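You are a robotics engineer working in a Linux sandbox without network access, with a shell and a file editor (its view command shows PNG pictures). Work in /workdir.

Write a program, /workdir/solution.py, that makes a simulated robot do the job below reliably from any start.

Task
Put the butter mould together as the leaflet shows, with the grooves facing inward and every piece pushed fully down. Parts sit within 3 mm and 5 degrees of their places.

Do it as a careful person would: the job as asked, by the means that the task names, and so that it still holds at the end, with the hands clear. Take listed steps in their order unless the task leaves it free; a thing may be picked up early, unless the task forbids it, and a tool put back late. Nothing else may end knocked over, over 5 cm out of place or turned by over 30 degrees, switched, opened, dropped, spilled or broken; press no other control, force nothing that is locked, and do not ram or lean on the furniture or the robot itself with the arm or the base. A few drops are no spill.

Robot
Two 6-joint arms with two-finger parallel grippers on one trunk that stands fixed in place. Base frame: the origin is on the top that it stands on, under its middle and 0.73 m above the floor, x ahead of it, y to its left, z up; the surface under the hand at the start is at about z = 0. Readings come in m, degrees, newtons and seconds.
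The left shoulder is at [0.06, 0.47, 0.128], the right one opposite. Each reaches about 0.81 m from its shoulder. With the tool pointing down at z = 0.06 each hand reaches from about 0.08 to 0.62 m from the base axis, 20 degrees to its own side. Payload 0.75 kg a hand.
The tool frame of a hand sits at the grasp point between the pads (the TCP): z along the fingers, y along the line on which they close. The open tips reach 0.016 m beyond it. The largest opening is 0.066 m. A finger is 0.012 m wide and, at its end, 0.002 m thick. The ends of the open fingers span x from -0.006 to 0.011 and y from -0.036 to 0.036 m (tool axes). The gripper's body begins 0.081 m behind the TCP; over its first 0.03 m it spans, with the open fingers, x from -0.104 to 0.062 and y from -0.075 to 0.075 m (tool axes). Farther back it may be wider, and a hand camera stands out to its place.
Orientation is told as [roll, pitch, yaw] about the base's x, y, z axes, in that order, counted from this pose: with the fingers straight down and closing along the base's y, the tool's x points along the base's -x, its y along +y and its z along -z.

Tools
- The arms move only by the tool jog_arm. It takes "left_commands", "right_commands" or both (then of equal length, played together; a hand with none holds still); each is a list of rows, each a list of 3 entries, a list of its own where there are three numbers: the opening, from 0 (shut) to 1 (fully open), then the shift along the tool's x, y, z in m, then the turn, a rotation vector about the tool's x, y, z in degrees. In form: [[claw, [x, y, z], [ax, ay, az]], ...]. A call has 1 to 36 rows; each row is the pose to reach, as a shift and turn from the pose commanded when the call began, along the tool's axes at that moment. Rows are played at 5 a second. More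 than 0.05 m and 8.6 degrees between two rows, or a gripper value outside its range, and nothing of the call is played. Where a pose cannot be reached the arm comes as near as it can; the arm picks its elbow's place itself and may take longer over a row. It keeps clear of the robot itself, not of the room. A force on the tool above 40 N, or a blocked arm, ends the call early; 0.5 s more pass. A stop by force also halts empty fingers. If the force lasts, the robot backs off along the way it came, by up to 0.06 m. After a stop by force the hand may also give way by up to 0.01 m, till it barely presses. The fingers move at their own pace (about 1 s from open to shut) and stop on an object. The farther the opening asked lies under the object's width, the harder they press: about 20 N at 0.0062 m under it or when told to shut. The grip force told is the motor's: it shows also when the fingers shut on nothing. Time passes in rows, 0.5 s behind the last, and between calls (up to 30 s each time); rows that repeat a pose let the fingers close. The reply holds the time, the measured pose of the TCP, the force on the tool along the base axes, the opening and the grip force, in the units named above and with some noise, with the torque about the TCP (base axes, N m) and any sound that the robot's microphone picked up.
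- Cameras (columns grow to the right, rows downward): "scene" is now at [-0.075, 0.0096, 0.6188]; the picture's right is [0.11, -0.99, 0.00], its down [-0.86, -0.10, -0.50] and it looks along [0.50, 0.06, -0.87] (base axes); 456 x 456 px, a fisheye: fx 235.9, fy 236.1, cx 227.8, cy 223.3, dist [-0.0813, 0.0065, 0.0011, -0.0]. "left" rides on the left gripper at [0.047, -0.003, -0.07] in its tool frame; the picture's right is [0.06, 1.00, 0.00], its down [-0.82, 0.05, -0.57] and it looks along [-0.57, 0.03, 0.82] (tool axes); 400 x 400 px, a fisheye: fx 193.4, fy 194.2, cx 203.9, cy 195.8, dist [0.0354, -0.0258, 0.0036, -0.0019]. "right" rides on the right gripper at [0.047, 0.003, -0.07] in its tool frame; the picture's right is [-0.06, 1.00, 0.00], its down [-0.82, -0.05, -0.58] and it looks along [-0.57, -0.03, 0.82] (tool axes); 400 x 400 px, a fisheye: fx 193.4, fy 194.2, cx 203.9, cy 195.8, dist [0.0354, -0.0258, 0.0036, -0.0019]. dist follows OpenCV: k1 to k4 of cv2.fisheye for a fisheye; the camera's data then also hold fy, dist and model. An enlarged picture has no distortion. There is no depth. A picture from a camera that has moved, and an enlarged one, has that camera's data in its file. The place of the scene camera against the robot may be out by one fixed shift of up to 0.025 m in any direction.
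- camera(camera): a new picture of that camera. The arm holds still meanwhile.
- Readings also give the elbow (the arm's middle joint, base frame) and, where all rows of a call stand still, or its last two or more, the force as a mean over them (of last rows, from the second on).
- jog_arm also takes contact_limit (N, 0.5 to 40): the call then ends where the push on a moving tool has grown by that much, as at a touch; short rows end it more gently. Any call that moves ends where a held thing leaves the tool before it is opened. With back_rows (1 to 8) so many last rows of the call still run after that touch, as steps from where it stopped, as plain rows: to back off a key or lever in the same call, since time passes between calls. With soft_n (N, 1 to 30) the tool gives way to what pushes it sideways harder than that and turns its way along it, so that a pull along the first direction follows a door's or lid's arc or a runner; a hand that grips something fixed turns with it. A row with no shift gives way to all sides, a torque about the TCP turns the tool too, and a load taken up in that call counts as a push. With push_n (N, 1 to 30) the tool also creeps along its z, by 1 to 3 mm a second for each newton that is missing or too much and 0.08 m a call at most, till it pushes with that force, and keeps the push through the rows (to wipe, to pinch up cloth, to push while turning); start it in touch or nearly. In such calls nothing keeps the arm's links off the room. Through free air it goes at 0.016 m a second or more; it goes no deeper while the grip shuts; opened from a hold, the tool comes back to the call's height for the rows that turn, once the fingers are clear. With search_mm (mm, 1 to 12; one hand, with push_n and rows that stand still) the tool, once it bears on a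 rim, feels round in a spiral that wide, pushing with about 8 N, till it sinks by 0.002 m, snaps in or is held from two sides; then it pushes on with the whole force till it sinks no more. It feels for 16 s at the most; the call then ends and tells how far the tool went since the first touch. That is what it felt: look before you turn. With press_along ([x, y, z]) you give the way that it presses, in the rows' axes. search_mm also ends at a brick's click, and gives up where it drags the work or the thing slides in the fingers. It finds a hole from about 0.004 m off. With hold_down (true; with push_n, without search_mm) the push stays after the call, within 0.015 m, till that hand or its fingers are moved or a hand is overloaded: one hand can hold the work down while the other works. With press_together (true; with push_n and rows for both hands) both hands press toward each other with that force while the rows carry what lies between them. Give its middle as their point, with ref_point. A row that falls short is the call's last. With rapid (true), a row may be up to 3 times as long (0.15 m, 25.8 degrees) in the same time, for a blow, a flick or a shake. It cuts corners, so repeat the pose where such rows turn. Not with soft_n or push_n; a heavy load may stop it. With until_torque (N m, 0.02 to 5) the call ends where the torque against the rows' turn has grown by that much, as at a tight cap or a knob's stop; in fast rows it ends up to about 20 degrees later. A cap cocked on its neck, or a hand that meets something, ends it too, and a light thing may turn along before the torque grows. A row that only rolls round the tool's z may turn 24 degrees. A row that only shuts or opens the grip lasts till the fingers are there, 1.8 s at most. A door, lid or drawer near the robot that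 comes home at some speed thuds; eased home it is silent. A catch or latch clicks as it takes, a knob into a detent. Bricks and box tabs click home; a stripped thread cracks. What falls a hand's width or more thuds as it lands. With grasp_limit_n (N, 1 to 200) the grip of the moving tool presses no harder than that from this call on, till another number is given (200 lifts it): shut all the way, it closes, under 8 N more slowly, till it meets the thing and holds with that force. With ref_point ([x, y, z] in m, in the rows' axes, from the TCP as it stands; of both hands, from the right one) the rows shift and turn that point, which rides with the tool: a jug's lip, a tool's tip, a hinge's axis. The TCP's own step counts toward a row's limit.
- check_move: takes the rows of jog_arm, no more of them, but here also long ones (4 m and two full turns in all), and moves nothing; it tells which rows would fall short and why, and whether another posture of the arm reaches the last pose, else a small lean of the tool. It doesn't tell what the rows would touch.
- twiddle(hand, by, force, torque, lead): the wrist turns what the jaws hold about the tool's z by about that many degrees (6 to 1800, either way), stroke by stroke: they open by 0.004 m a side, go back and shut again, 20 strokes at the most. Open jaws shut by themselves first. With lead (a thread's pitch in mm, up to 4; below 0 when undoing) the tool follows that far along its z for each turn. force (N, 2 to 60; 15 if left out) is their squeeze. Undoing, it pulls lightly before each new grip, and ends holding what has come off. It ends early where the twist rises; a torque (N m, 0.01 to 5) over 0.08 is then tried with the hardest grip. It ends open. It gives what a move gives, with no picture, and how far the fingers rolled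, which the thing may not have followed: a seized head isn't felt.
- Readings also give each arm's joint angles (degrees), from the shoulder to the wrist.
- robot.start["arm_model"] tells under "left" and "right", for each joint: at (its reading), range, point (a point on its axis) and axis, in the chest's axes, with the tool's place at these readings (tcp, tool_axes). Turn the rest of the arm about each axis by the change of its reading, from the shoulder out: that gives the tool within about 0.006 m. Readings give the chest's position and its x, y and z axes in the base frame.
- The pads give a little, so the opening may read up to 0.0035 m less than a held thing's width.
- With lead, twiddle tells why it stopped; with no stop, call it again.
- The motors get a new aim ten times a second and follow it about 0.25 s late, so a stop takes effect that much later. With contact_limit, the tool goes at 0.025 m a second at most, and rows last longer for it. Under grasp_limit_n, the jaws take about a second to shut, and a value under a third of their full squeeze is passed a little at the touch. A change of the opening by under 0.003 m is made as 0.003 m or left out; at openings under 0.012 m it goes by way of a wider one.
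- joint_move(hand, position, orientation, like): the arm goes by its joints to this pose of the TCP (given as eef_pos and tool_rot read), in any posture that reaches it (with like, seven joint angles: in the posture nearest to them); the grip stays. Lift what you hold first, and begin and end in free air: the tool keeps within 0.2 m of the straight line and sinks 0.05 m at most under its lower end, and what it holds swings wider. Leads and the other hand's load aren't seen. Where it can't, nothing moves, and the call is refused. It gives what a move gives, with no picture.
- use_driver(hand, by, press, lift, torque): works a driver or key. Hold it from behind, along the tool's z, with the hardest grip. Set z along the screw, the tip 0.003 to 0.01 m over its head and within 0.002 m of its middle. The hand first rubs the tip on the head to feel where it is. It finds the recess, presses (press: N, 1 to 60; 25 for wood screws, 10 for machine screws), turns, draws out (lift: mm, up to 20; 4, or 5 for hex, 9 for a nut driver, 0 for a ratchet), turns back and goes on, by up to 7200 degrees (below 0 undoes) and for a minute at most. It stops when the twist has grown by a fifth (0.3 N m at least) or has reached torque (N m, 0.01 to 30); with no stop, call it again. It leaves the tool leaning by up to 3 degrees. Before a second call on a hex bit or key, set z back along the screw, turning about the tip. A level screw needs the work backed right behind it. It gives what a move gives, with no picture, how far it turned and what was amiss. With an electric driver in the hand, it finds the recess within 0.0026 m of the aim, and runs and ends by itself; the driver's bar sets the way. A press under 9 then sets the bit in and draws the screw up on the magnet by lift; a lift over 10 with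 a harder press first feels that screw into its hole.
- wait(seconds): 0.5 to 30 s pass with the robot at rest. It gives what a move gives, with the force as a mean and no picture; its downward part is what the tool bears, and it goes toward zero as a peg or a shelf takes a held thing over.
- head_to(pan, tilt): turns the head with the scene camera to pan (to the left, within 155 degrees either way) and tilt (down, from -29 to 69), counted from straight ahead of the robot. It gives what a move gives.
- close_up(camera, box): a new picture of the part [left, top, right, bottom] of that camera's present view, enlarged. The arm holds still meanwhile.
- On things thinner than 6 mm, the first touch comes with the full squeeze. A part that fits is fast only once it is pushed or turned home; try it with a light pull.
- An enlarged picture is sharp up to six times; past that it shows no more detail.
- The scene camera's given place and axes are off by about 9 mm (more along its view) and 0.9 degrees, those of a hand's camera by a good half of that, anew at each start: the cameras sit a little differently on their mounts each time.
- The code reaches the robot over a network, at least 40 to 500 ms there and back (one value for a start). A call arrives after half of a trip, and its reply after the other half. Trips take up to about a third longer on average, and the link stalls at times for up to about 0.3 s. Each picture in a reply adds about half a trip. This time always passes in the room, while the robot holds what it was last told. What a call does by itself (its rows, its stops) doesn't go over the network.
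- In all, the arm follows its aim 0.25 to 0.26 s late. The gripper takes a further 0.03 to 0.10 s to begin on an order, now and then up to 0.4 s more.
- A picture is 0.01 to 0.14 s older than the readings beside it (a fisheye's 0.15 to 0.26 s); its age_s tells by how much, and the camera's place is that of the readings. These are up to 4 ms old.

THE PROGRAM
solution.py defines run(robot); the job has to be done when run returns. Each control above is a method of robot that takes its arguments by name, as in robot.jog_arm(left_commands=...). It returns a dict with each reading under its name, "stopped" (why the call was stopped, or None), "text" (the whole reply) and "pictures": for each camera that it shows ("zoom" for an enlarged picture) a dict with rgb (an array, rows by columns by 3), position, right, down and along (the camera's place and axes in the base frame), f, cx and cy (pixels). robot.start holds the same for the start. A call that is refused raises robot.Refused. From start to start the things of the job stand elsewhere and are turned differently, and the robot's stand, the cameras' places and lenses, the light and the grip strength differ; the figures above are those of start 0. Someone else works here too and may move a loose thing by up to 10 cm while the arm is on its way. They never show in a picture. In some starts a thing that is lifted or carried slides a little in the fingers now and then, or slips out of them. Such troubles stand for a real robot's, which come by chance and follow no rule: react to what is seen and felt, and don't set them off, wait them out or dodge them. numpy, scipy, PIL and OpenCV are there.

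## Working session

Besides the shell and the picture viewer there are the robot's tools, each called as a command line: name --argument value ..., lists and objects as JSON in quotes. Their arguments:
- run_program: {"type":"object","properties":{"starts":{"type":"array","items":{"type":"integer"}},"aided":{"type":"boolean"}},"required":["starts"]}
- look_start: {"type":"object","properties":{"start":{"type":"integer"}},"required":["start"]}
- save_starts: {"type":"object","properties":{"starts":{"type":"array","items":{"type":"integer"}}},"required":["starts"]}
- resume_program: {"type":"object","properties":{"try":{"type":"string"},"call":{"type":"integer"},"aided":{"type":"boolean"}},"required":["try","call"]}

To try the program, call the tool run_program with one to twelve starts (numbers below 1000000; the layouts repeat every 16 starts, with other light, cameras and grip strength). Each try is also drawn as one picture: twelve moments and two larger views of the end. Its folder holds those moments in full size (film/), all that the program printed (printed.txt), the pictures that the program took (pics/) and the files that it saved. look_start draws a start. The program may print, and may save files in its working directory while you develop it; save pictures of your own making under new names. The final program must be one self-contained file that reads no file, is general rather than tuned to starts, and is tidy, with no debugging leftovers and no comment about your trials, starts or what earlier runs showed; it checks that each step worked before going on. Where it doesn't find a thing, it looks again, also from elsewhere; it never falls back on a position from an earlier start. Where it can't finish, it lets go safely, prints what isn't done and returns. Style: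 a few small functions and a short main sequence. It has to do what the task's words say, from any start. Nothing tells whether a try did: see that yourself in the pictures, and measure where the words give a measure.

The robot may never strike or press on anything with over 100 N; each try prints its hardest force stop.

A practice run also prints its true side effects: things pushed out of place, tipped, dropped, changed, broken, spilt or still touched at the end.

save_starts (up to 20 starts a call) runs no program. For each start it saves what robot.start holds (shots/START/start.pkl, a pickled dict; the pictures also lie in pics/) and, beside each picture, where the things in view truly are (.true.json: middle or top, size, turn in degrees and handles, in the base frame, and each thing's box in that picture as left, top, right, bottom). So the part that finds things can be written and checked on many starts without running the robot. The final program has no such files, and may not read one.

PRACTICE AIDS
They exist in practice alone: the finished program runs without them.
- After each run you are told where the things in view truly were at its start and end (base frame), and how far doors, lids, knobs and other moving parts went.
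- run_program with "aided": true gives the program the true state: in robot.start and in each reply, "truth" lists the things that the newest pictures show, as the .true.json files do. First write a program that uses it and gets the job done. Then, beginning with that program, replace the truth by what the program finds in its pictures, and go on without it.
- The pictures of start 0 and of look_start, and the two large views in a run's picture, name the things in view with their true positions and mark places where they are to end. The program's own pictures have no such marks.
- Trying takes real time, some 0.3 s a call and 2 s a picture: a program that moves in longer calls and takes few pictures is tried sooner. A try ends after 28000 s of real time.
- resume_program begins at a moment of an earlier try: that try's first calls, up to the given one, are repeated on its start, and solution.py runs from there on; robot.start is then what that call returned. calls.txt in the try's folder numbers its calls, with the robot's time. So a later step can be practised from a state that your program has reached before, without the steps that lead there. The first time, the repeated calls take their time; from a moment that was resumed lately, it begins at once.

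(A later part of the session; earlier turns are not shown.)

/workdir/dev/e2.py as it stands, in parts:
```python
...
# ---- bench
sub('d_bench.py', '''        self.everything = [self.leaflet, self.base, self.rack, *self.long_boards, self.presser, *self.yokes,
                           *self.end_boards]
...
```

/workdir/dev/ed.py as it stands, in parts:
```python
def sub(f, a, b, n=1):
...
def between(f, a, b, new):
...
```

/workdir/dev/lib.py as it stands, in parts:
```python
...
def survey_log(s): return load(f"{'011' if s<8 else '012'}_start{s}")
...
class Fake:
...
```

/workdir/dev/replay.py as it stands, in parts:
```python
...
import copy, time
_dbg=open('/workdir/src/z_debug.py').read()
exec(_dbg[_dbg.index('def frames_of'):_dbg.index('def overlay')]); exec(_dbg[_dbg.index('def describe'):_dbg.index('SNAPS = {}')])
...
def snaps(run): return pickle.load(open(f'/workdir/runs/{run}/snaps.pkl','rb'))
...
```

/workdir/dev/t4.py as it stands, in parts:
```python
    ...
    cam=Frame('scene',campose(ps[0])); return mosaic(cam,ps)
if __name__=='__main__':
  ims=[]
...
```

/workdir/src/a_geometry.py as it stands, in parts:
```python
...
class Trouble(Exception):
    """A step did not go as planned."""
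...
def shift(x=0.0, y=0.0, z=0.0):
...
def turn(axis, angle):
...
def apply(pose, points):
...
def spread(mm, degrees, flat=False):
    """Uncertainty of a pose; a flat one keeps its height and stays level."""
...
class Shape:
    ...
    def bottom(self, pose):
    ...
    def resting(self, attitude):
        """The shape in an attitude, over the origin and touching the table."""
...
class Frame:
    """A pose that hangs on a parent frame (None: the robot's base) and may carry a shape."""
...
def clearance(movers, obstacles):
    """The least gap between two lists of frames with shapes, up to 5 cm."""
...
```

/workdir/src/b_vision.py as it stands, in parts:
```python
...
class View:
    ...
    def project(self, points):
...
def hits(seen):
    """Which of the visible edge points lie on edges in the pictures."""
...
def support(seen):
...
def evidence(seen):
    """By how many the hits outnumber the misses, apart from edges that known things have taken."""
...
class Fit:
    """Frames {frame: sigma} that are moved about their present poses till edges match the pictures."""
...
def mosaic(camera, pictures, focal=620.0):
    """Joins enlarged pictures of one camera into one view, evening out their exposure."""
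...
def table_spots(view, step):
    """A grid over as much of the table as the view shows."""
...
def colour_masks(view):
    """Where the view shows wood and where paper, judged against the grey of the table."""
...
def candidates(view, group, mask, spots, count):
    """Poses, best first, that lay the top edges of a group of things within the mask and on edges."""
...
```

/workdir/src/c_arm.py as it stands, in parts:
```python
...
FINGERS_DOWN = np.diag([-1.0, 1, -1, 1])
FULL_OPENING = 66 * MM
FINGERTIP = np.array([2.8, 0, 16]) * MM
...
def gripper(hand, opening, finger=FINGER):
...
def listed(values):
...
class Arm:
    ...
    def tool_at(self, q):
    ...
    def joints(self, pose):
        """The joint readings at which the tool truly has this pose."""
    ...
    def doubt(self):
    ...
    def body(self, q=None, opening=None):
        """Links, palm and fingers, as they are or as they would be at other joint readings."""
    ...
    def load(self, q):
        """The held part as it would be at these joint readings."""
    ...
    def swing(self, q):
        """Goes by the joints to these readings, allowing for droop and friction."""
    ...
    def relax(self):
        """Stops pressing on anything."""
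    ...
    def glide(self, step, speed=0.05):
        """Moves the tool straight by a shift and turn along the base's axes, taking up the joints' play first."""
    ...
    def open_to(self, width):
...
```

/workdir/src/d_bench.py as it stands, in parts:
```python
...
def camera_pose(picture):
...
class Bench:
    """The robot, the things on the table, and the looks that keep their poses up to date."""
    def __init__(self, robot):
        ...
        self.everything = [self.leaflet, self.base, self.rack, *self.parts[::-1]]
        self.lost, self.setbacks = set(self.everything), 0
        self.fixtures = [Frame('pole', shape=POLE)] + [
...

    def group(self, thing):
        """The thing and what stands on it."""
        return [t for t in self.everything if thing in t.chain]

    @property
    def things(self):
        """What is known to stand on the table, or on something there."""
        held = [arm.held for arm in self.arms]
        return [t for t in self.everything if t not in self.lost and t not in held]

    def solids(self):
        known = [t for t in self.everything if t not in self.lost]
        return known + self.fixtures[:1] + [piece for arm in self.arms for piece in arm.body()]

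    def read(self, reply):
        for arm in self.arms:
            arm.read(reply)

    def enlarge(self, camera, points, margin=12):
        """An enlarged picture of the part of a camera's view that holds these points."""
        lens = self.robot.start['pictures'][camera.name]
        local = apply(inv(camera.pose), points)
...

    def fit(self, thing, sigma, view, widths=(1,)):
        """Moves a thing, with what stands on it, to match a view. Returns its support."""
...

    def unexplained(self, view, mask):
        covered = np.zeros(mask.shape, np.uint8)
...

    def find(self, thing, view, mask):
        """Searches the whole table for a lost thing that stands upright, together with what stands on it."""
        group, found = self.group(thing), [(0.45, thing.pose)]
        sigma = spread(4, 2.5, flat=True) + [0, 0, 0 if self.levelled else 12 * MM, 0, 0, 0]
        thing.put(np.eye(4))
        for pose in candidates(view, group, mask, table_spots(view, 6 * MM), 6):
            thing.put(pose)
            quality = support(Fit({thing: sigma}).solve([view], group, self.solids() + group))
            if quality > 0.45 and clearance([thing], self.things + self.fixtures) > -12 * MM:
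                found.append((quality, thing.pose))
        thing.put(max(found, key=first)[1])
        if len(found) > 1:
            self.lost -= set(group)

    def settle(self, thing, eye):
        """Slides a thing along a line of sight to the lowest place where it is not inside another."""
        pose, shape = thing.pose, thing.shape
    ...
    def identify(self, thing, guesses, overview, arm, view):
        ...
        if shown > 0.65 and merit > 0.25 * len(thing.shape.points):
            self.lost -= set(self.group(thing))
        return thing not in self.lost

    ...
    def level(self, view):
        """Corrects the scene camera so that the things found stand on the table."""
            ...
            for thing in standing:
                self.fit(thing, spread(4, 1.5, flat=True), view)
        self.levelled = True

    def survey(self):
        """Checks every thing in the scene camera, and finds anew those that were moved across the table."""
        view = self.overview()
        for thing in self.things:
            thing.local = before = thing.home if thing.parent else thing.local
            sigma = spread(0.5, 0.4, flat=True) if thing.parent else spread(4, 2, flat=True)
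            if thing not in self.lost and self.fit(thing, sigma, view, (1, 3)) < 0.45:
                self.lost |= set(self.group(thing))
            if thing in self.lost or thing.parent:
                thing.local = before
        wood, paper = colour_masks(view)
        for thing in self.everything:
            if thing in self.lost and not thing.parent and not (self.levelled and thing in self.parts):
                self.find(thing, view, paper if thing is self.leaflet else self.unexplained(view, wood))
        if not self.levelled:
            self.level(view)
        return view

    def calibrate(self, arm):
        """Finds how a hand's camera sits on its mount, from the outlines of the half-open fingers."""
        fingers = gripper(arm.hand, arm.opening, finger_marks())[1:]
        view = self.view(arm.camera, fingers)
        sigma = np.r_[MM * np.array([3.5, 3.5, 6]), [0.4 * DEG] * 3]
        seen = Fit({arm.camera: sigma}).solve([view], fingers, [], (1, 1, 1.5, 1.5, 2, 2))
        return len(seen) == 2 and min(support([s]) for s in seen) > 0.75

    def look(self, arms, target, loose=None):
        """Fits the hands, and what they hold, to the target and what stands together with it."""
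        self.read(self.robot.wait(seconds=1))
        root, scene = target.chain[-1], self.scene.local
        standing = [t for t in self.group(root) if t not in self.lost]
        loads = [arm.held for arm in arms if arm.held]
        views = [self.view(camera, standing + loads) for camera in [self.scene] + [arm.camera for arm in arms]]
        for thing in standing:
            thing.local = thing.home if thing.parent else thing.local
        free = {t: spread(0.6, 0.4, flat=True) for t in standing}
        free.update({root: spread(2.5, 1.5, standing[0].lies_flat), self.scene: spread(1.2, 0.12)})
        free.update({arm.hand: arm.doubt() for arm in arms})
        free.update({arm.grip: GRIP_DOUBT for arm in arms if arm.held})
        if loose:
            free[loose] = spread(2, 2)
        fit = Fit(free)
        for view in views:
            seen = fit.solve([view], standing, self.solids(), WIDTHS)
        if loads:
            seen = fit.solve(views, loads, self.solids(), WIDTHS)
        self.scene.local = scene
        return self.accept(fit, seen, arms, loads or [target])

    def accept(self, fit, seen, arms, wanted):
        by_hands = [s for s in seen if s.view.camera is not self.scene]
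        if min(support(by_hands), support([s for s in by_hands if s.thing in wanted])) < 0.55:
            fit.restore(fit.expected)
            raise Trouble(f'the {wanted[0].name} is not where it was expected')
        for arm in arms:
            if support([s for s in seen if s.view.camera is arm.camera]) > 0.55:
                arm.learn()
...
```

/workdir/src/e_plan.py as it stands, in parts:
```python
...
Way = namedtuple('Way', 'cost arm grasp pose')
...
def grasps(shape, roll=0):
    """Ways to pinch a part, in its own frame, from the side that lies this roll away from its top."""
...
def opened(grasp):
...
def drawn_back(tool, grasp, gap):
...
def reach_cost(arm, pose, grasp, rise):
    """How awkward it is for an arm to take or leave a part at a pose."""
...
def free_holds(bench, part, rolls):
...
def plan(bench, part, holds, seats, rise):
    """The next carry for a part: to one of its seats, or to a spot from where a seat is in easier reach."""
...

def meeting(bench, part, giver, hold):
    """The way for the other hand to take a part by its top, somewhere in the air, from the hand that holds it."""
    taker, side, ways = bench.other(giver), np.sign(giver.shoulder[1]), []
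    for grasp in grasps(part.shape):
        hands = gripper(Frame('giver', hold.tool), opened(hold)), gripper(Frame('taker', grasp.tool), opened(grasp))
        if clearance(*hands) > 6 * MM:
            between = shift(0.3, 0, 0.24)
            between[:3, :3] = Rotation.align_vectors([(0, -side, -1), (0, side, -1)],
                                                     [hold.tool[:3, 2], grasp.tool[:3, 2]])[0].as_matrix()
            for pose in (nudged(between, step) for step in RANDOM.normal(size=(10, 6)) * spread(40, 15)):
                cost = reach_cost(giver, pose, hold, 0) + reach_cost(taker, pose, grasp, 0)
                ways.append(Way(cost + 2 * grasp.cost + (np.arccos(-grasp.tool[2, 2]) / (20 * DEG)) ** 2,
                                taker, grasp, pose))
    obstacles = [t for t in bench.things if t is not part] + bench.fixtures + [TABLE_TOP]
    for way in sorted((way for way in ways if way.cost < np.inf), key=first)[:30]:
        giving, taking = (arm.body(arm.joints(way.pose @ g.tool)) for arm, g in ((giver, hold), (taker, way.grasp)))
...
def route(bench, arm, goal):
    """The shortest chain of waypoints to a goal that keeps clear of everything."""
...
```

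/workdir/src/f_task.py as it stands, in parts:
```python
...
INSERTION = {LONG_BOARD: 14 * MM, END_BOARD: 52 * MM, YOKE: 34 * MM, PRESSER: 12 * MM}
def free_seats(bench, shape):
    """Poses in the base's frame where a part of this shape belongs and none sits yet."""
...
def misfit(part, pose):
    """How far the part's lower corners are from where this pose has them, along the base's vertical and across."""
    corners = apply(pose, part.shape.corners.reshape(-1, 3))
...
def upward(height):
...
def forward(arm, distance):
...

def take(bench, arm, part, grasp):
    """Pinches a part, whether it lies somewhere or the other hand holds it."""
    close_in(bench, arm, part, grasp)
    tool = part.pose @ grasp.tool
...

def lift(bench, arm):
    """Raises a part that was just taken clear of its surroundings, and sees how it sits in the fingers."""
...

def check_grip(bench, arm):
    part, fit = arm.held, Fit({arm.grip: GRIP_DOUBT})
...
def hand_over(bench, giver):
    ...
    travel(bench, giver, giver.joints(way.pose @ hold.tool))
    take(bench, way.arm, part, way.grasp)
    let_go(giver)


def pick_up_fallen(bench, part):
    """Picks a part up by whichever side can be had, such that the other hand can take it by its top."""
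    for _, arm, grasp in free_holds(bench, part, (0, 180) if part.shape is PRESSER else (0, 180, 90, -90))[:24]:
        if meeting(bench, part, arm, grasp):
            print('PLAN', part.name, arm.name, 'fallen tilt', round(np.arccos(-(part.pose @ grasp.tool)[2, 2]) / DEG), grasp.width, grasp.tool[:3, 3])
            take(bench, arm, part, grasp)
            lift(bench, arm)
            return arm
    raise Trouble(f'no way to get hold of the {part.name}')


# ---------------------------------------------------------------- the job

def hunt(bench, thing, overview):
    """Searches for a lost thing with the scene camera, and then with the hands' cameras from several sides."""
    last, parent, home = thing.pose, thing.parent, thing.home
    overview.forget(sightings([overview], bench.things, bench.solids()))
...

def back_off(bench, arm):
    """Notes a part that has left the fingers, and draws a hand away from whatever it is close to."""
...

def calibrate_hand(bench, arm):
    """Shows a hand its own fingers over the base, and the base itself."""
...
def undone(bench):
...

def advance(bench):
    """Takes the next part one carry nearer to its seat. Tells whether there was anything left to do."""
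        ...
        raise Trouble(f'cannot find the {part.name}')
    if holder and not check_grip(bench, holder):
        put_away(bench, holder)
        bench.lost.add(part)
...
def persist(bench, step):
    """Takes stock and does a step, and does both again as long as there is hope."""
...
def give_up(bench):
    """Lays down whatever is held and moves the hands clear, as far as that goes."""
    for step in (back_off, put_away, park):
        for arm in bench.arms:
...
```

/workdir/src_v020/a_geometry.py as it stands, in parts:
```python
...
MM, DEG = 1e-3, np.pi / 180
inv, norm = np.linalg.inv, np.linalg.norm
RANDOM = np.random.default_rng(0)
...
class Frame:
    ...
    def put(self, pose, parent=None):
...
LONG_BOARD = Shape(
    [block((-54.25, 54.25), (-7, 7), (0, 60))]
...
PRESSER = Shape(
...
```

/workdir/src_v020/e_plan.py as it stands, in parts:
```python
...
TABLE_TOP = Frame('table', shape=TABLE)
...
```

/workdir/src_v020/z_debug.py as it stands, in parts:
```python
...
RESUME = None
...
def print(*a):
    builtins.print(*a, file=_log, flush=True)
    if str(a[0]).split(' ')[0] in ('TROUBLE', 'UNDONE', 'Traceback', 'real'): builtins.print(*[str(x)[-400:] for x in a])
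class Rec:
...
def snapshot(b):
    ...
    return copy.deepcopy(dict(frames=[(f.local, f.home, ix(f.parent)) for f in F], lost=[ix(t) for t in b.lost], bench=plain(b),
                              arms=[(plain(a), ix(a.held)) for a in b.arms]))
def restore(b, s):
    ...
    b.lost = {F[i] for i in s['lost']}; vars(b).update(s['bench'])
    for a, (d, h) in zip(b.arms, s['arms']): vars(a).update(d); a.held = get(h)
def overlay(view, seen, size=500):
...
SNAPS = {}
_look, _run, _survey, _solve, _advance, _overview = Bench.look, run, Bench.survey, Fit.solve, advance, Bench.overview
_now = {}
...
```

```bash
cd /workdir; cat > dev/e3.py <<'E'
from ed import *
sub('f_task.py', '''"""How far the part's lower corners are from where this pose has them, along the base's vertical and across."""''',
 '''"""How far the part's lowest corners are from where a pose has them, along that pose's axes."""''')
between('f_task.py', 'def lift(', 'def check_grip', '''def get_clear(bench, arm):
    """Lifts a loaded hand, or draws an empty one back, till there is room around it."""
    other = bench.other(arm)
    for _ in range(3):
        if clearance(arm.body()[2:] + arm.load(arm.q), bench.things + [TABLE_TOP] + other.load(other.q)) < 12 * MM:
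            arm.relax()
            if not arm.held and arm.claw == 0:
                arm.open_to(arm.opening + 14 * MM)
            arm.glide(upward(LIFT) if arm.held else forward(arm, -LIFT), speed=0.06)


def pick_up(bench, arm, part, grasp):
    take(bench, arm, part, grasp)
    get_clear(bench, arm)
    check_grip(bench, arm)


''')
sub('f_task.py', '''            take(bench, arm, part, grasp)
            lift(bench, arm)
''', '''            pick_up(bench, arm, part, grasp)
''')
sub('f_task.py', '''        take(bench, way.arm, part, way.grasp)
        lift(bench, way.arm)
''', '''        pick_up(bench, way.arm, part, way.grasp)
''')
between('f_task.py', 'def back_off(', 'def calibrate_hand', '''def notice_drop(bench, arm):
    part = arm.held
    if part and arm.opening < arm.grasp.width - 4.5 * MM:
        part.put(shift(z=-part.shape.bottom(part.pose)) @ part.pose)
        bench.lost.add(part)
        arm.held = None


def take_stock(bench):
    """Gets the hands out of the way and brings up to date where everything is."""
    bench.read(bench.robot.wait(seconds=1))
    for step in (notice_drop, get_clear, park):
        for arm in sorted(bench.arms, key=lambda a: a.held is not None):
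            step(bench, arm)
    overview = bench.survey()
    for thing in bench.everything[1:]:
        if thing in bench.lost:
            hunt(bench, thing, overview)
    if bench.base in bench.lost:
        raise Trouble('cannot find the base')


''')
sub('f_task.py', 'for step in (back_off, put_away, park):', 'for step in (notice_drop, get_clear, put_away, park):')
sub('f_task.py', 'last, parent, home = thing.pose, thing.parent, thing.home', 'last, parent = thing.pose, thing.parent')
sub('f_task.py', '''    if holder and not check_grip(bench, holder):
        put_away''', '''    if holder and not (check_grip(bench, holder) and part.shape is undone(bench)[0].shape):
        put_away''')
sub('d_bench.py', "self.lost, self.setbacks = set(self.everything), 0", "self.lost, self.setbacks = {t for t in self.everything if not t.parent}, 0")
between('d_bench.py', '    def group(', '    def read(', '''    def group(self, thing):
        """The thing and what is known to stand on it."""
        return [t for t in self.everything if t is thing or thing in t.chain and t not in self.lost]

    @property
    def known(self):
        return [t for t in self.everything if self.lost.isdisjoint(t.chain)]

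    @property
    def things(self):
        """What is known to be on the table, or on something there."""
        return [t for t in self.known if all(t is not arm.held for arm in self.arms)]

    def solids(self):
        return self.known + self.fixtures[:1] + [piece for arm in self.arms for piece in arm.body()]

''')
between('d_bench.py', '    def fit(self', '    def unexplained', '''    def check(self, thing, view):
        """Follows a loose thing in a view, and counts a thing as lost if the view does not show it."""
        thing.local = before = thing.home if thing.parent else thing.local
        sigma = spread(0.5, 0.4, flat=True) if thing.parent else spread(4, 2, flat=True)
        shown = hits(Fit({thing: sigma}).solve([view], self.group(thing), self.solids(), (1, 3)))
        if shown.sum() < 0.45 * len(shown) - 8:
            self.lost.add(thing)
        if thing in self.lost or thing.parent:
            thing.local = before

''')
between('d_bench.py', '    def find(self', '    def settle', '''    def find(self, thing, view, mask):
        """Searches the whole table for a thing that stands upright, together with what stands on it."""
        group, last, found = self.group(thing), thing.pose, []
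        sigma = spread(4, 2.5, flat=True) + [0, 0, 0 if self.levelled else 12 * MM, 0, 0, 0]
        self.lost.add(thing)
        thing.put(np.eye(4))
        for pose in [last] + candidates(view, group, self.unexplained(view, mask), table_spots(view, 6 * MM), 6):
            thing.put(pose)
            quality = support(Fit({thing: sigma}).solve([view], group, self.solids() + group))
            if quality > 0.45 and clearance([thing], self.things + self.fixtures) > -12 * MM:
                found.append((quality + 0.04 * (pose is last), thing.pose))
        thing.put(max(found, key=first, default=(0, last))[1])
        if found:
            self.lost.remove(thing)

''')
sub('d_bench.py', '''            self.lost -= set(self.group(thing))
        return thing not in''', '''            self.lost.remove(thing)
        return thing not in''')
sub('d_bench.py', '''                self.fit(thing, spread(4, 1.5, flat=True), view)
''', '''                Fit({thing: spread(4, 1.5, flat=True)}).solve([view], self.group(thing), self.solids())
''')
between('d_bench.py', '    def survey(self', '    def calibrate(', '''    def survey(self):
        """Checks every thing in the scene camera, and finds anew those that were moved across the table."""
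        view = self.overview()
        wood, paper = colour_masks(view)
        for thing in self.things:
            if not thing.parent:
                self.check(thing, view)
        for thing in self.everything:
            if (thing in self.lost or self.setbacks) and not (thing.parent or self.levelled and thing in self.parts):
                self.find(thing, view, paper if thing is self.leaflet else wood)
        if not self.levelled:
            self.level(view)
        for thing in self.things:
            if thing.parent:
                self.check(thing, view)
        return view

''')
sub('d_bench.py', "standing = [t for t in self.group(root) if t not in self.lost]", "standing = self.group(root)")
# ---- debug wrapper
sub('z_debug.py', "arms=[(plain(a), ix(a.held)) for a in b.arms]))", "arms=[(dict(plain(a), grasp=a.grasp and tuple(a.grasp)), ix(a.held)) for a in b.arms]))")
sub('z_debug.py', "vars(a).update(d); a.held = get(h)", "vars(a).update(d); a.held = get(h); a.grasp = a.grasp and Grasp(*a.grasp)")
sub('z_debug.py', "('TROUBLE', 'UNDONE', 'Traceback', 'real')", "('TROUBLE', 'UNDONE', 'Traceback', 'real', 'Giving', 'While')")
sub('z_debug.py', "builtins.print(*[str(x)[-400:] for x in a])", "builtins.print(*[str(x)[-400:] if a[0] == 'Traceback' else str(x)[:60] for x in a])")
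between('z_debug.py', 'def advance(bench):', None, '''    return v
_take_stock, _identify, _guesses, _hunt, _check_grip, _travel, _get_clear = take_stock, Bench.identify, Bench.guesses, hunt, check_grip, travel, get_clear
def take_stock(bench):
    n = len(bench.robot.log) - 1; SNAPS['stock', n] = snapshot(bench); print('stock', n); save(bench.robot); return _take_stock(bench)
def euler(pose): return Rotation.from_matrix(pose[:3, :3]).as_euler('xyz', degrees=True).round()
def hunt(bench, thing, overview):
    n = len(bench.robot.log) - 1; SNAPS['hunt', n] = (snapshot(bench), bench.everything.index(thing)); print('HUNT', n, thing.name); _hunt(bench, thing, overview)
def guesses(self, thing, view):
    t = time.process_time(); g = _guesses(self, thing, view)
    print('    guesses', view.camera.name, '%.0f s' % (time.process_time() - t), *[(p[:3, 3] / MM).round().tolist() + euler(p).tolist() for p in g[:2]]); return g
def identify(self, thing, guesses, overview, arm, view):
    n = len(self.robot.log) - 1; r = _identify(self, thing, guesses, overview, arm, view)
    group = self.group(thing); hand = Fit({arm.hand: arm.doubt() / 2}); solids = self.solids() + group
    seen = hand.solve([overview, view], group, solids); pixels = overview.project(apply(thing.pose, thing.shape.middle))[0].round().astype(int)
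    big = np.pad(overlay(overview, seen, 2 * overview.size[0]), ((250, 250), (250, 250), (0, 0)))
    x, y = np.clip(2 * pixels, 0, 2 * overview.size - 1)
    Image.fromarray(np.hstack([big[y:y + 500, x:x + 500], cv2.resize(overlay(view, seen), (500, 500))])).save(f'hunt_{n:03d}.jpg', quality=85)
    print('IDENT', n, r, (thing.pose[:3, 3] / MM).round(), euler(thing.pose), 'bottom %.1f' % (thing.shape.bottom(thing.pose) / MM), describe(seen), 'merit %.2f' % (evidence(seen) / len(thing.shape.points)))
    hand.restore(hand.expected); return r
DROP = 0
_dice = {}
def drop(bench, arm):
    rng = _dice['rng']; side = rng.normal(size=3) * 0.012 * rng.integers(0, 3); side = inv(arm.hand.pose)[:3, :3] @ (side * [1, 1, 0])
    rows = [[min(1.0, arm.opening / FULL_OPENING + 0.3), listed(side * k), [0, 0, 0]] for k in (0.7, 1.4, 2, 2, 2)]
    bench.robot.jog_arm(**{arm.name + '_commands': rows}); arm.read(bench.robot.jog_arm(**{arm.name + '_commands': [[0, [0, 0, 0], [0, 0, 0]]]})); arm.aim = None
    _dice['left'] -= 1; raise Trouble('DROPPED on purpose at %s' % (arm.hand.pose[:3, 3] / MM).round())
def travel(bench, arm, goal):
    rng = _dice['rng']
    if arm.held and _dice['left'] > 0 and rng.random() < DROP and arm.held not in _dice['had']:
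        _dice['had'].append(arm.held); stops = route(bench, arm, goal); share = rng.choice([0, 0.1, 0.25, 0.4, 0.6]) * len(stops)
        for q in stops[:int(share)]: arm.swing(q)
        arm.swing(arm.q + (share % 1) * (stops[int(share)] - arm.q)); drop(bench, arm)
    _travel(bench, arm, goal)
Bench.look, Bench.survey, Fit.solve, Bench.overview, Bench.identify, Bench.guesses = look, survey, solve, overview, identify, guesses
def save(rb): pickle.dump(rb.log, open('log.pkl', 'wb')); pickle.dump(SNAPS, open('snaps.pkl', 'wb'))
def run(robot):
    rb = Rec(robot, RESUME[1] if RESUME else 0); t = time.time(); c = time.process_time()
    _dice.update(rng=np.random.default_rng(int(robot.start['pictures']['scene']['rgb'].sum()) if not RESUME else 1), left=7, had=[])
    try:
        if RESUME:
            rb.start = pickle.load(open(f'/workdir/runs/{RESUME[0]}/log.pkl', 'rb'))[0][2]; rb.log[0] = ('start', {}, rb.start, 0)
            bench = Bench(rb); restore(bench, pickle.load(open(f'/workdir/runs/{RESUME[0]}/snaps.pkl', 'rb'))['stock', RESUME[1]])
            for _ in range(RESUME[2]):
                if not persist(bench, advance): break
            print('UNDONE', [p.name for p in undone(bench)])
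        else:
            _run(rb)
    except Exception:
        print('Traceback', traceback.format_exc())
    finally:
        print('real %.0f s, cpu %.0f s, calls %d' % (time.time() - t, time.process_time() - c, len(rb.log))); save(rb)
''')
sub('z_debug.py', "_look, _run, _survey, _solve, _advance, _overview = Bench.look, run, Bench.survey, Fit.solve, advance, Bench.overview", "_look, _run, _survey, _solve, _overview = Bench.look, run, Bench.survey, Fit.solve, Bench.overview")
E
cd dev && python e3.py && ./build.sh && cat > t9.py <<'E'
from lib import *
import time, os
def bench_for(s):
    log=survey_log(s); b=Bench(Fake(log))
    for a in b.arms: a.read(log[3][2])
    ps=[log[j][2]['pictures']['zoom'] for j in (9,6,5,7,8,10)]
    b.scene.local=camera_pose(ps[0]); v=mosaic(b.scene,ps); b.overview=lambda: v
    b.survey(); return b
def go(b,arm,q,out):
    t=time.time()
    try: r=route(b,arm,q); out.append('%d'%len(r)+('[%.0fs]'%(time.time()-t) if time.time()-t>3 else ''))
    except Trouble: out.append('NOWAY')
    arm.q=q; arm.hand.local=arm.tool_at(q)
def parkq(arm): return arm.joints(shift(0.3, np.sign(arm.shoulder[1]) * 0.5, 0.24) @ FINGERS_DOWN)
if __name__=='__main__':
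  for s in map(int,sys.argv[1:]):
    b0=Bench(Fake(survey_log(s))); o=[]
    for a in b0.arms: go(b0,a,parkq(a),o)
    t=time.time(); b=bench_for(s); out=['start'+''.join(o),'%.0fs'%(time.time()-t)]; t=time.time()
    for part in b.parts:
        o=[]
        for k in range(3):
            rise=INSERTION[part.shape]+22*MM
            way=plan(b,part,free_holds(b,part,[0]),[b.base.pose@x for x in free_seats(b,part.shape)],rise)
            if not way: o.append('FAIL'); part.put(b.base.pose@free_seats(b,part.shape)[0],b.base); break
            arm,g=way.arm,way.grasp
            o.append('%s%d%s(%.1f)'%(arm.name[0].upper(),round(np.arccos(-g.tool[2,2])/DEG),'o' if g.cost else '',way.cost))
            arm.opening=opened(g); go(b,arm,arm.joints(drawn_back(part.pose@g.tool,g,.04)),o)
            arm.q=arm.joints(shift(z=LIFT)@part.pose@g.tool); arm.hand.local=arm.tool_at(arm.q); arm.opening=g.width
            part.put(shift(z=LIFT)@part.pose,arm.grip); arm.held=part
            go(b,arm,arm.joints(shift(z=rise)@way.pose@g.tool),o); arm.held=None
            part.put(way.pose,b.base if way.pose[2,3]>.01 else None)
            arm.q=arm.joints(drawn_back(part.pose@g.tool,g,.02)); arm.opening=opened(g); go(b,arm,parkq(arm),o)
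            if part.parent: break
        out.append(''.join(o))
    print(s,[x.name for x in b.lost],' '.join(out),'%.0fs'%(time.time()-t),flush=True)
E
export OMP_NUM_THREADS=1; (python t9.py 0 1 2 3 4 5 6 7 > /tmp/o1 2>&1 &  python t9.py 8 9 10 11 12 13 14 15 > /tmp/o2 2>&1; wait); cat /tmp/o1 /tmp/o2
```

```text
1637 ../solution.py
0 [] start11 4s L0(0.1)132 L0(0.2)132 L0(0.2)122 L0(0.2)122 R10(0.8)122 L10(0.6)132 R10(0.6)132 4s
1 [] start11 4s L0(0.1)132 L0(0.2)122 L0(0.1)132 L0(0.3)122 R0(0.2)132 L30(2.0)132 R10(0.5)122 4s
2 [] start11 4s L30(1.9)132 L30(2.3)142 L0(0.2)122R0(0.1)232 R20(1.1)122 R0(0.1)122 R0(0.1)132 R0(0.1)132 6s
3 [] start11 4s L10(0.3)142 L0(0.3)132 L0(0.2)122 L0(0.3)122 L0(0.2)132 R20(1.0)132 R20(1.0)122 4s
4 [] start11 4s L10(0.4)132 L10(0.5)132 L0(0.3)122 R20(1.2)222 R0(0.1)132 R10(0.6)132 R0(0.2)132 4s
5 [] start11 5s L10(0.4)132 L10(0.4)122 L0(0.2)132 L0(0.3)112R10(0.4)132 R10(0.3)132 R0(0.3)132 R0(0.1)132 5s
6 [] start11 4s L10(0.4)132 L10(0.4)132 L0(0.2)132 L0(0.1)112R20(1.0)132 R0(0.1)122 R10(0.5)122 R0(0.2)132 5s
7 [] start11 4s L0(0.2)132 L10(0.4)132 L0(0.2)132 L20(1.2)122 L0(0.3)132 L20(2.0)132 R40(3.1)142 4s
8 [] start11 4s L10(0.4)132 L10(0.6)132 L0(0.3)132 L0(0.1)122R0(0.2)132 R0(0.1)122 R10(0.7)122 R0(0.2)132 6s
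9 [] start11 4s L0(0.1)132 L0(0.2)132 L0(0.1)122 L0(0.3)122 R20(1.2)122 L0(0.4)122 R30(2.0)132 4s
10 [] start11 4s L0(0.1)132 L0(0.2)132 L0(0.2)132 L0(0.2)122 R0(0.2)122 L10(0.6)122 R10(0.5)132 4s
11 [] start11 4s L0(0.1)132 L0(0.2)132 L0(0.1)132 L0(0.2)122 L10(0.5)122 R20(1.0)132 R10(0.7)132 4s
12 [] start11 5s L0(0.1)132 L0(0.2)132 L0(0.1)132 L0(0.2)122 R10(0.4)122 R10(0.5)122 R10(0.5)132 4s
13 [] start11 4s L0(0.2)132 L10(0.5)132 L0(0.2)132 L10(0.5)122 R0(0.3)122 R10(0.9)122 R10(0.4)132 4s
14 [] start11 4s L10(0.5)132 L20(1.1)132 L10(0.5)132 L0(0.2)132R0(0.2)132 R0(0.1)132 R20(1.1)122 R0(0.2)132 6s
15 [] start11 4s L10(0.7)122 L20(1.3)132 L10(0.6)132 L0(0.1)112R0(0.4)122 R0(0.3)122 R0(0.4)122 R0(0.4)132 5s
```

```bash
cd /workdir/dev; cat > v2.py <<'E'
from t9 import *
rng=np.random.default_rng(int(sys.argv[1]))
for s in map(int,sys.argv[1:]):
    b=bench_for(s)
    for part in b.parts:
        res=[]
        if part in (b.long_boards[0],b.end_boards[0],b.yokes[0],b.presser):
          for att in ([turn('x',np.pi/2),turn('x',-np.pi/2),turn('x',np.pi),turn('y',np.pi/2)] if part is not b.presser else [turn('x',133*DEG),turn('y',143*DEG)]):
            if part.shape is LONG_BOARD and att[0,0]<.5: continue
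            t=time.time()
            for a in b.arms: a.q=parkq(a); a.hand.local=a.tool_at(a.q)
            while True:
                part.put(shift(rng.uniform(.05,.5),rng.uniform(-.4,.4))@turn('z',rng.uniform(0,7))@part.shape.resting(att))
                if clearance([part],[x for x in b.things if x is not part]+b.fixtures)>0.002: break
            rise=INSERTION[part.shape]+22*MM; seats=[b.base.pose@x for x in free_seats(b,part.shape)]
            way=plan(b,part,free_holds(b,part,[0]),seats,rise)
            if way: res.append('direct%.1f'%way.cost); continue
            H=free_holds(b,part,(0,180) if part.shape is PRESSER else (0,180,90,-90))
            for k,(_,arm,g) in enumerate(H[:24]):
                m=meeting(b,part,arm,g)
                if m: break
            else: res.append('NONE(%d)'%len(H)); continue
            o=[]; go(b,arm,arm.joints(drawn_back(part.pose@g.tool,g,.04)),o)
            arm.q=arm.joints(shift(z=LIFT)@part.pose@g.tool); arm.hand.local=arm.tool_at(arm.q); arm.opening=g.width
            part.put(shift(z=LIFT)@part.pose,arm.grip); arm.held=part
            go(b,arm,arm.joints(m.pose@g.tool),o); go(b,m.arm,m.arm.joints(drawn_back(m.pose@m.grasp.tool,m.grasp,.04)),o); arm.held=None; part.put(part.pose)
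            way=plan(b,part,[(0,m.arm,m.grasp)],seats,rise)
            res.append('k%d %s%d x%d t%d/x%d t%d c%.0f %s %s %.0fs'%(k,arm.name[0],g.width/MM,apply(g.tool,FINGERTIP)[0]/MM,np.arccos(abs(g.tool[1:3,2]).max())/DEG+.5,apply(m.grasp.tool,FINGERTIP)[0]/MM,np.arccos(-m.grasp.tool[2,2])/DEG+.5,m.cost,''.join(o),'seat' if way and way.pose[2,3]>.01 else 'relay' if way else 'STUCK',time.time()-t))
          print(s,part.name[:6],' | '.join(res),flush=True)
        part.put(b.base.pose@free_seats(b,part.shape)[0],b.base)
E
export OMP_NUM_THREADS=1; (timeout 500 python v2.py 0 2 4 > /tmp/o1 2>&1 &  timeout 500 python v2.py 7 9 14 > /tmp/o2 2>&1; wait); cat /tmp/o1 /tmp/o2
```

```text
/workdir/src/e_plan.py:122: UserWarning: Optimal rotation is not uniquely or poorly defined for the given sets of vectors.
  between[:3, :3] = Rotation.align_vectors([(0, -side, -1), (0, side, -1)],
0 long b k0 l60 x0 t0/x-36 t20 c10 111 seat 1s | k0 r60 x0 t0/x-36 t20 c10 121 seat 1s | k0 l14 x0 t0/x-36 t60 c21 121 STUCK 1s
0 end bo k0 r52 x0 t0/x20 t40 c13 121 relay 1s | k0 l52 x0 t0/x20 t40 c13 111 relay 1s | k0 r10 x0 t0/x0 t60 c17 121 relay 2s | direct3.3
0 yoke k0 l24 x0 t0/x28 t30 c11 111 seat 1s | k0 r24 x0 t0/x-28 t30 c11 111 seat 1s | k0 r18 x0 t0/x-28 t60 c21 111 STUCK 1s | direct3.1
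0 presse k0 l53 x0 t10/x0 t50 c15 131 seat 1s | k0 l53 x0 t10/x0 t50 c14 131 seat 1s
2 long b k0 l60 x0 t0/x36 t20 c10 121 seat 1s | k0 l60 x0 t0/x-36 t20 c10 111 seat 1s | k0 l14 x0 t0/x-36 t60 c21 111 STUCK 1s
2 end bo k0 l52 x0 t0/x-20 t40 c13 111 relay 2s | k0 r52 x0 t20/x20 t20 c11 231 relay 2s | k0 r10 x0 t0/x0 t60 c17 121 STUCK 1s | direct3.3
2 yoke k0 l24 x0 t0/x-28 t30 c11 111 seat 0s | k0 l24 x0 t0/x28 t30 c11 121 seat 1s | k0 l18 x0 t0/x-27 t60 c21 111 relay 2s | direct3.7
2 presse k0 r53 x0 t0/x0 t60 c17 121 seat 1s | k0 l53 x0 t40/x0 t30 c9 111 seat 1s
4 long b k0 l60 x0 t0/x36 t20 c10 111 seat 0s | k0 l60 x0 t0/x36 t20 c10 111 seat 1s | k0 l14 x0 t0/x36 t60 c21 111 relay 1s
4 end bo k0 r52 x0 t10/x20 t30 c12 211 relay 1s | k0 r52 x0 t20/x20 t20 c11 111 relay 1s | k0 r10 x0 t0/x0 t60 c17 121 STUCK 1s | direct3.1
4 yoke k0 l24 x0 t10/x28 t20 c10 121 seat 0s | k0 l24 x0 t10/x28 t20 c10 111 seat 1s | k0 l18 x0 t0/x27 t60 c21 111 relay 2s | direct3.1
4 presse k0 r53 x0 t10/x0 t50 c14 111 seat 1s | k0 r53 x0 t40/x0 t20 c9 211 seat 1s
/workdir/src/e_plan.py:122: UserWarning: Optimal rotation is not uniquely or poorly defined for the given sets of vectors.
  between[:3, :3] = Rotation.align_vectors([(0, -side, -1), (0, side, -1)],
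7 long b k0 r60 x0 t0/x36 t20 c10 111 seat 1s | k0 l60 x0 t0/x36 t20 c10 121 relay 1s | k0 r14 x0 t0/x-36 t60 c21 131 seat 1s
7 end bo k0 r52 x0 t0/x20 t40 c13 121 relay 2s | k0 l52 x0 t0/x20 t40 c13 221 relay 2s | k0 r10 x0 t0/x0 t60 c17 111 relay 2s | direct5.3
7 yoke k0 r24 x0 t0/x-28 t30 c11 111 seat 1s | k0 r24 x0 t0/x-28 t30 c11 111 seat 1s | k0 r18 x0 t0/x28 t60 c21 111 STUCK 1s | direct3.4
7 presse k0 r53 x0 t0/x0 t60 c17 121 seat 4s | k0 r53 x0 t40/x0 t30 c9 111 seat 1s
9 long b k0 r60 x0 t0/x36 t20 c10 121 seat 0s | k0 l60 x0 t0/x36 t20 c10 121 seat 1s | k0 r14 x0 t0/x36 t60 c21 132 STUCK 1s
9 end bo k0 l52 x0 t20/x-20 t20 c11 121 relay 1s | k0 l52 x0 t0/x20 t40 c13 111 relay 1s | k0 r10 x0 t0/x0 t60 c17 111 STUCK 1s | direct4.8
9 yoke k0 l24 x0 t0/x-28 t30 c11 221 seat 1s | k0 l24 x0 t0/x28 t30 c11 221 seat 1s | k0 r18 x0 t0/x-28 t60 c21 121 STUCK 1s | direct3.1
9 presse k0 l53 x0 t0/x0 t60 c17 221 relay 3s | k0 l53 x0 t20/x0 t40 c12 231 seat 1s
14 long b k0 r60 x0 t20/x-36 t0 c9 121 relay 1s | k0 l60 x0 t0/x36 t20 c10 121 seat 1s | k0 l14 x0 t0/x36 t60 c21 121 STUCK 1s
14 end bo k0 l52 x0 t0/x20 t40 c13 111 relay 2s | k0 r52 x0 t0/x20 t40 c13 221 relay 1s | k0 l10 x0 t0/x0 t60 c17 111 relay 2s | direct5.7
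14 yoke k0 r24 x0 t0/x-28 t30 c11 121 seat 1s | k0 r24 x0 t0/x28 t30 c11 121 seat 1s | k0 r18 x0 t0/x-28 t60 c21 111 STUCK 1s | k0 l18 x0 t60/x28 t20 c11 111 seat 1s
14 presse k0 l53 x0 t0/x0 t60 c17 221 relay 3s | k0 l53 x0 t40/x0 t30 c9 211 seat 1s
```

```bash
cd /workdir/dev; cat > e4.py <<'E'
from ed import *
between('e_plan.py', 'def meeting(', '    obstacles = [t for t in bench.things if t is not part] + bench.fixtures + [TABLE_TOP]\n    for way in sorted((way', '''def meeting(bench, part, giver, hold):
    """The way for the other hand to take a part by its top, somewhere in the air, from the hand that holds it."""
    taker, side, ways = bench.other(giver), np.sign(giver.shoulder[1]), []
    for grasp in grasps(part.shape):
        fingers, tilt = [hold.tool[:3, 2], grasp.tool[:3, 2]], np.arccos(-grasp.tool[2, 2]) / DEG
        if tilt < 45 and -0.6 < np.dot(*fingers) < 0.6 and clearance(
                *(gripper(Frame('hand', g.tool), opened(g)) for g in (hold, grasp))) > 6 * MM:
            between = shift(0.3, 0, 0.24)
            between[:3, :3] = Rotation.align_vectors([(0, -side, -1), (0, side, -1)], fingers)[0].as_matrix()
            for pose in (nudged(between, step) for step in RANDOM.normal(size=(8, 6)) * spread(40, 15)):
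                cost = reach_cost(giver, pose, hold, 0) + reach_cost(taker, pose, grasp, 0)
                ways.append(Way(cost + 2 * grasp.cost + (tilt / 20) ** 2, taker, grasp, pose))
''')
between('f_task.py', 'def pick_up_fallen', '# ---------------------------------------------------------------- the job', '''def pick_up_fallen(bench, part):
    """Picks a part up by whichever side can be had, such that the other hand can take it by its top."""
    holds = free_holds(bench, part, (0, 180) if part.shape is PRESSER else (0, 180, 90, -90))[:70]
    options = [(cost + way.cost, arm, grasp) for cost, arm, grasp in holds if (way := meeting(bench, part, arm, grasp))]
    if not options:
        raise Trouble(f'no way to get hold of the {part.name}')
    _, arm, grasp = min(options, key=first)
    print('PLAN', part.name, arm.name, 'fallen tilt', round(np.arccos(-(part.pose @ grasp.tool)[2, 2]) / DEG), grasp.width, grasp.tool[:3, 3])
    pick_up(bench, arm, part, grasp)
    return arm


''')
s=open('v2.py').read()
s=s.replace('''            for k,(_,arm,g) in enumerate(H[:24]):
                m=meeting(b,part,arm,g)
                if m: break
            else: res.append('NONE(%d)'%len(H)); continue
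''','''            O=[(c+m.cost,k,arm,g,m) for k,(c,arm,g) in enumerate(H[:70]) if (m:=meeting(b,part,arm,g))]
            if not O: res.append('NONE(%d)'%len(H)); continue
            _,k,arm,g,m=min(O,key=first)
''')
open('v2.py','w').write(s)
E
python e4.py; export OMP_NUM_THREADS=1; (timeout 500 python v2.py 0 2 > /tmp/o1 2>&1 &  timeout 500 python v2.py 7 14 > /tmp/o2 2>&1; wait); cat /tmp/o1 /tmp/o2; sed -i 's/^DROP = 0$/DROP = 0.5/' ../src/z_debug.py; ./build.sh; python smoke.py 020_start16 130; tail -5 /tmp/smoke/debug.txt | cut -c1-200
```

```text
0 long b k13 l60 x-36 t10/x0 t10 c5 111 seat 2s | k26 r60 x-36 t20/x0 t0 c5 121 seat 2s | k44 l14 x-36 t50/x0 t20 c8 221 seat 1s
0 end bo k14 r52 x-20 t20/x0 t20 c6 111 seat 1s | k29 l52 x-20 t30/x0 t10 c5 111 seat 2s | k5 r10 x0 t60/x0 t10 c7 121 seat 1s | direct3.3
0 yoke k33 l24 x28 t30/x0 t0 c5 231 seat 2s | k32 r24 x28 t30/x0 t0 c5 121 seat 2s | k27 r18 x28 t30/x0 t30 c10 111 seat 1s | direct3.1
0 presse k5 l53 x0 t40/x0 t20 c9 131 seat 1s | NONE(2)
2 long b k19 l60 x-36 t20/x0 t0 c5 121 seat 2s | k31 l60 x36 t20/x0 t0 c5 121 seat 2s | k50 l14 x36 t60/x0 t20 c7 221 seat 1s
2 end bo k27 l52 x20 t30/x0 t10 c6 111 seat 2s | k9 r52 x-20 t30/x0 t10 c6 241 relay 2s | k7 r10 x0 t20/x0 t40 c12 221 relay 2s | direct3.3
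2 yoke k23 l24 x-28 t20/x0 t10 c5 111 seat 2s | k25 l24 x-28 t20/x0 t10 c5 111 seat 2s | k58 l18 x28 t50/x0 t20 c8 111 seat 1s | direct3.7
2 presse k15 r53 x0 t40/x0 t30 c9 221 seat 1s | k8 l53 x0 t60/x0 t20 c7 211 seat 1s
7 long b k31 r60 x36 t20/x0 t0 c5 121 seat 2s | k31 l60 x36 t20/x0 t0 c5 121 relay 3s | k54 r14 x-36 t60/x0 t20 c7 221 seat 1s
7 end bo k43 r52 x20 t20/x0 t20 c6 121 seat 2s | k17 l52 x-20 t10/x0 t30 c8 221 relay 2s | k19 r10 x0 t50/x0 t20 c8 121 seat 2s | direct5.3
7 yoke k25 r24 x28 t30/x0 t0 c5 111 seat 2s | k35 r24 x28 t30/x0 t0 c5 111 seat 2s | k24 r18 x-28 t30/x0 t30 c11 111 seat 1s | direct3.4
7 presse k15 r53 x0 t40/x0 t30 c9 121 seat 1s | k7 l53 x0 t60/x0 t20 c7 211 relay 4s
14 long b k27 l60 x-36 t20/x0 t0 c5 121 seat 3s | k29 l60 x-36 t20/x0 t0 c5 111 seat 2s | k64 l14 x-36 t50/x0 t20 c8 221 seat 1s
14 end bo k2 r52 x-20 t0/x0 t40 c9 221 relay 1s | k32 l52 x-20 t30/x0 t10 c6 111 seat 2s | k11 r10 x0 t40/x0 t20 c9 211 seat 1s | direct3.1
14 yoke k12 r24 x-28 t20/x0 t10 c6 121 seat 1s | k34 l24 x28 t30/x0 t0 c5 111 seat 2s | k47 l18 x-28 t40/x0 t20 c9 121 seat 1s | direct3.2
14 presse k11 r53 x0 t40/x0 t30 c9 321 seat 1s | k8 r53 x0 t60/x0 t20 c7 221 seat 1s
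1638 ../solution.py
real 54 s, cpu 53 s, calls 48
replayed to 120
    guesses scene 27 s [241.0, 79.0, 86.0, -178.0, 6.0, 8.0] [217.0, 77.0, 36.0, 2.0, 8.0, 8.0]
IDENT 44 False [238.  81.  18.] [ 2. -1.  8.] bottom 16.9 scene l 346/0.95 merit 0.34
    guesses left 15 s [261.0, 191.0, 84.0, 79.0, 32.0, -100.0] [199.0, 142.0, 70.0, 72.0, 23.0, -112.0]
IDENT 44 False [189. 194.  98.] [105. -34.  75.] bottom 23.1 scene l 295/0.21 | left l 26/0.65 merit -0.24
real 54 s, cpu 53 s, calls 48
```

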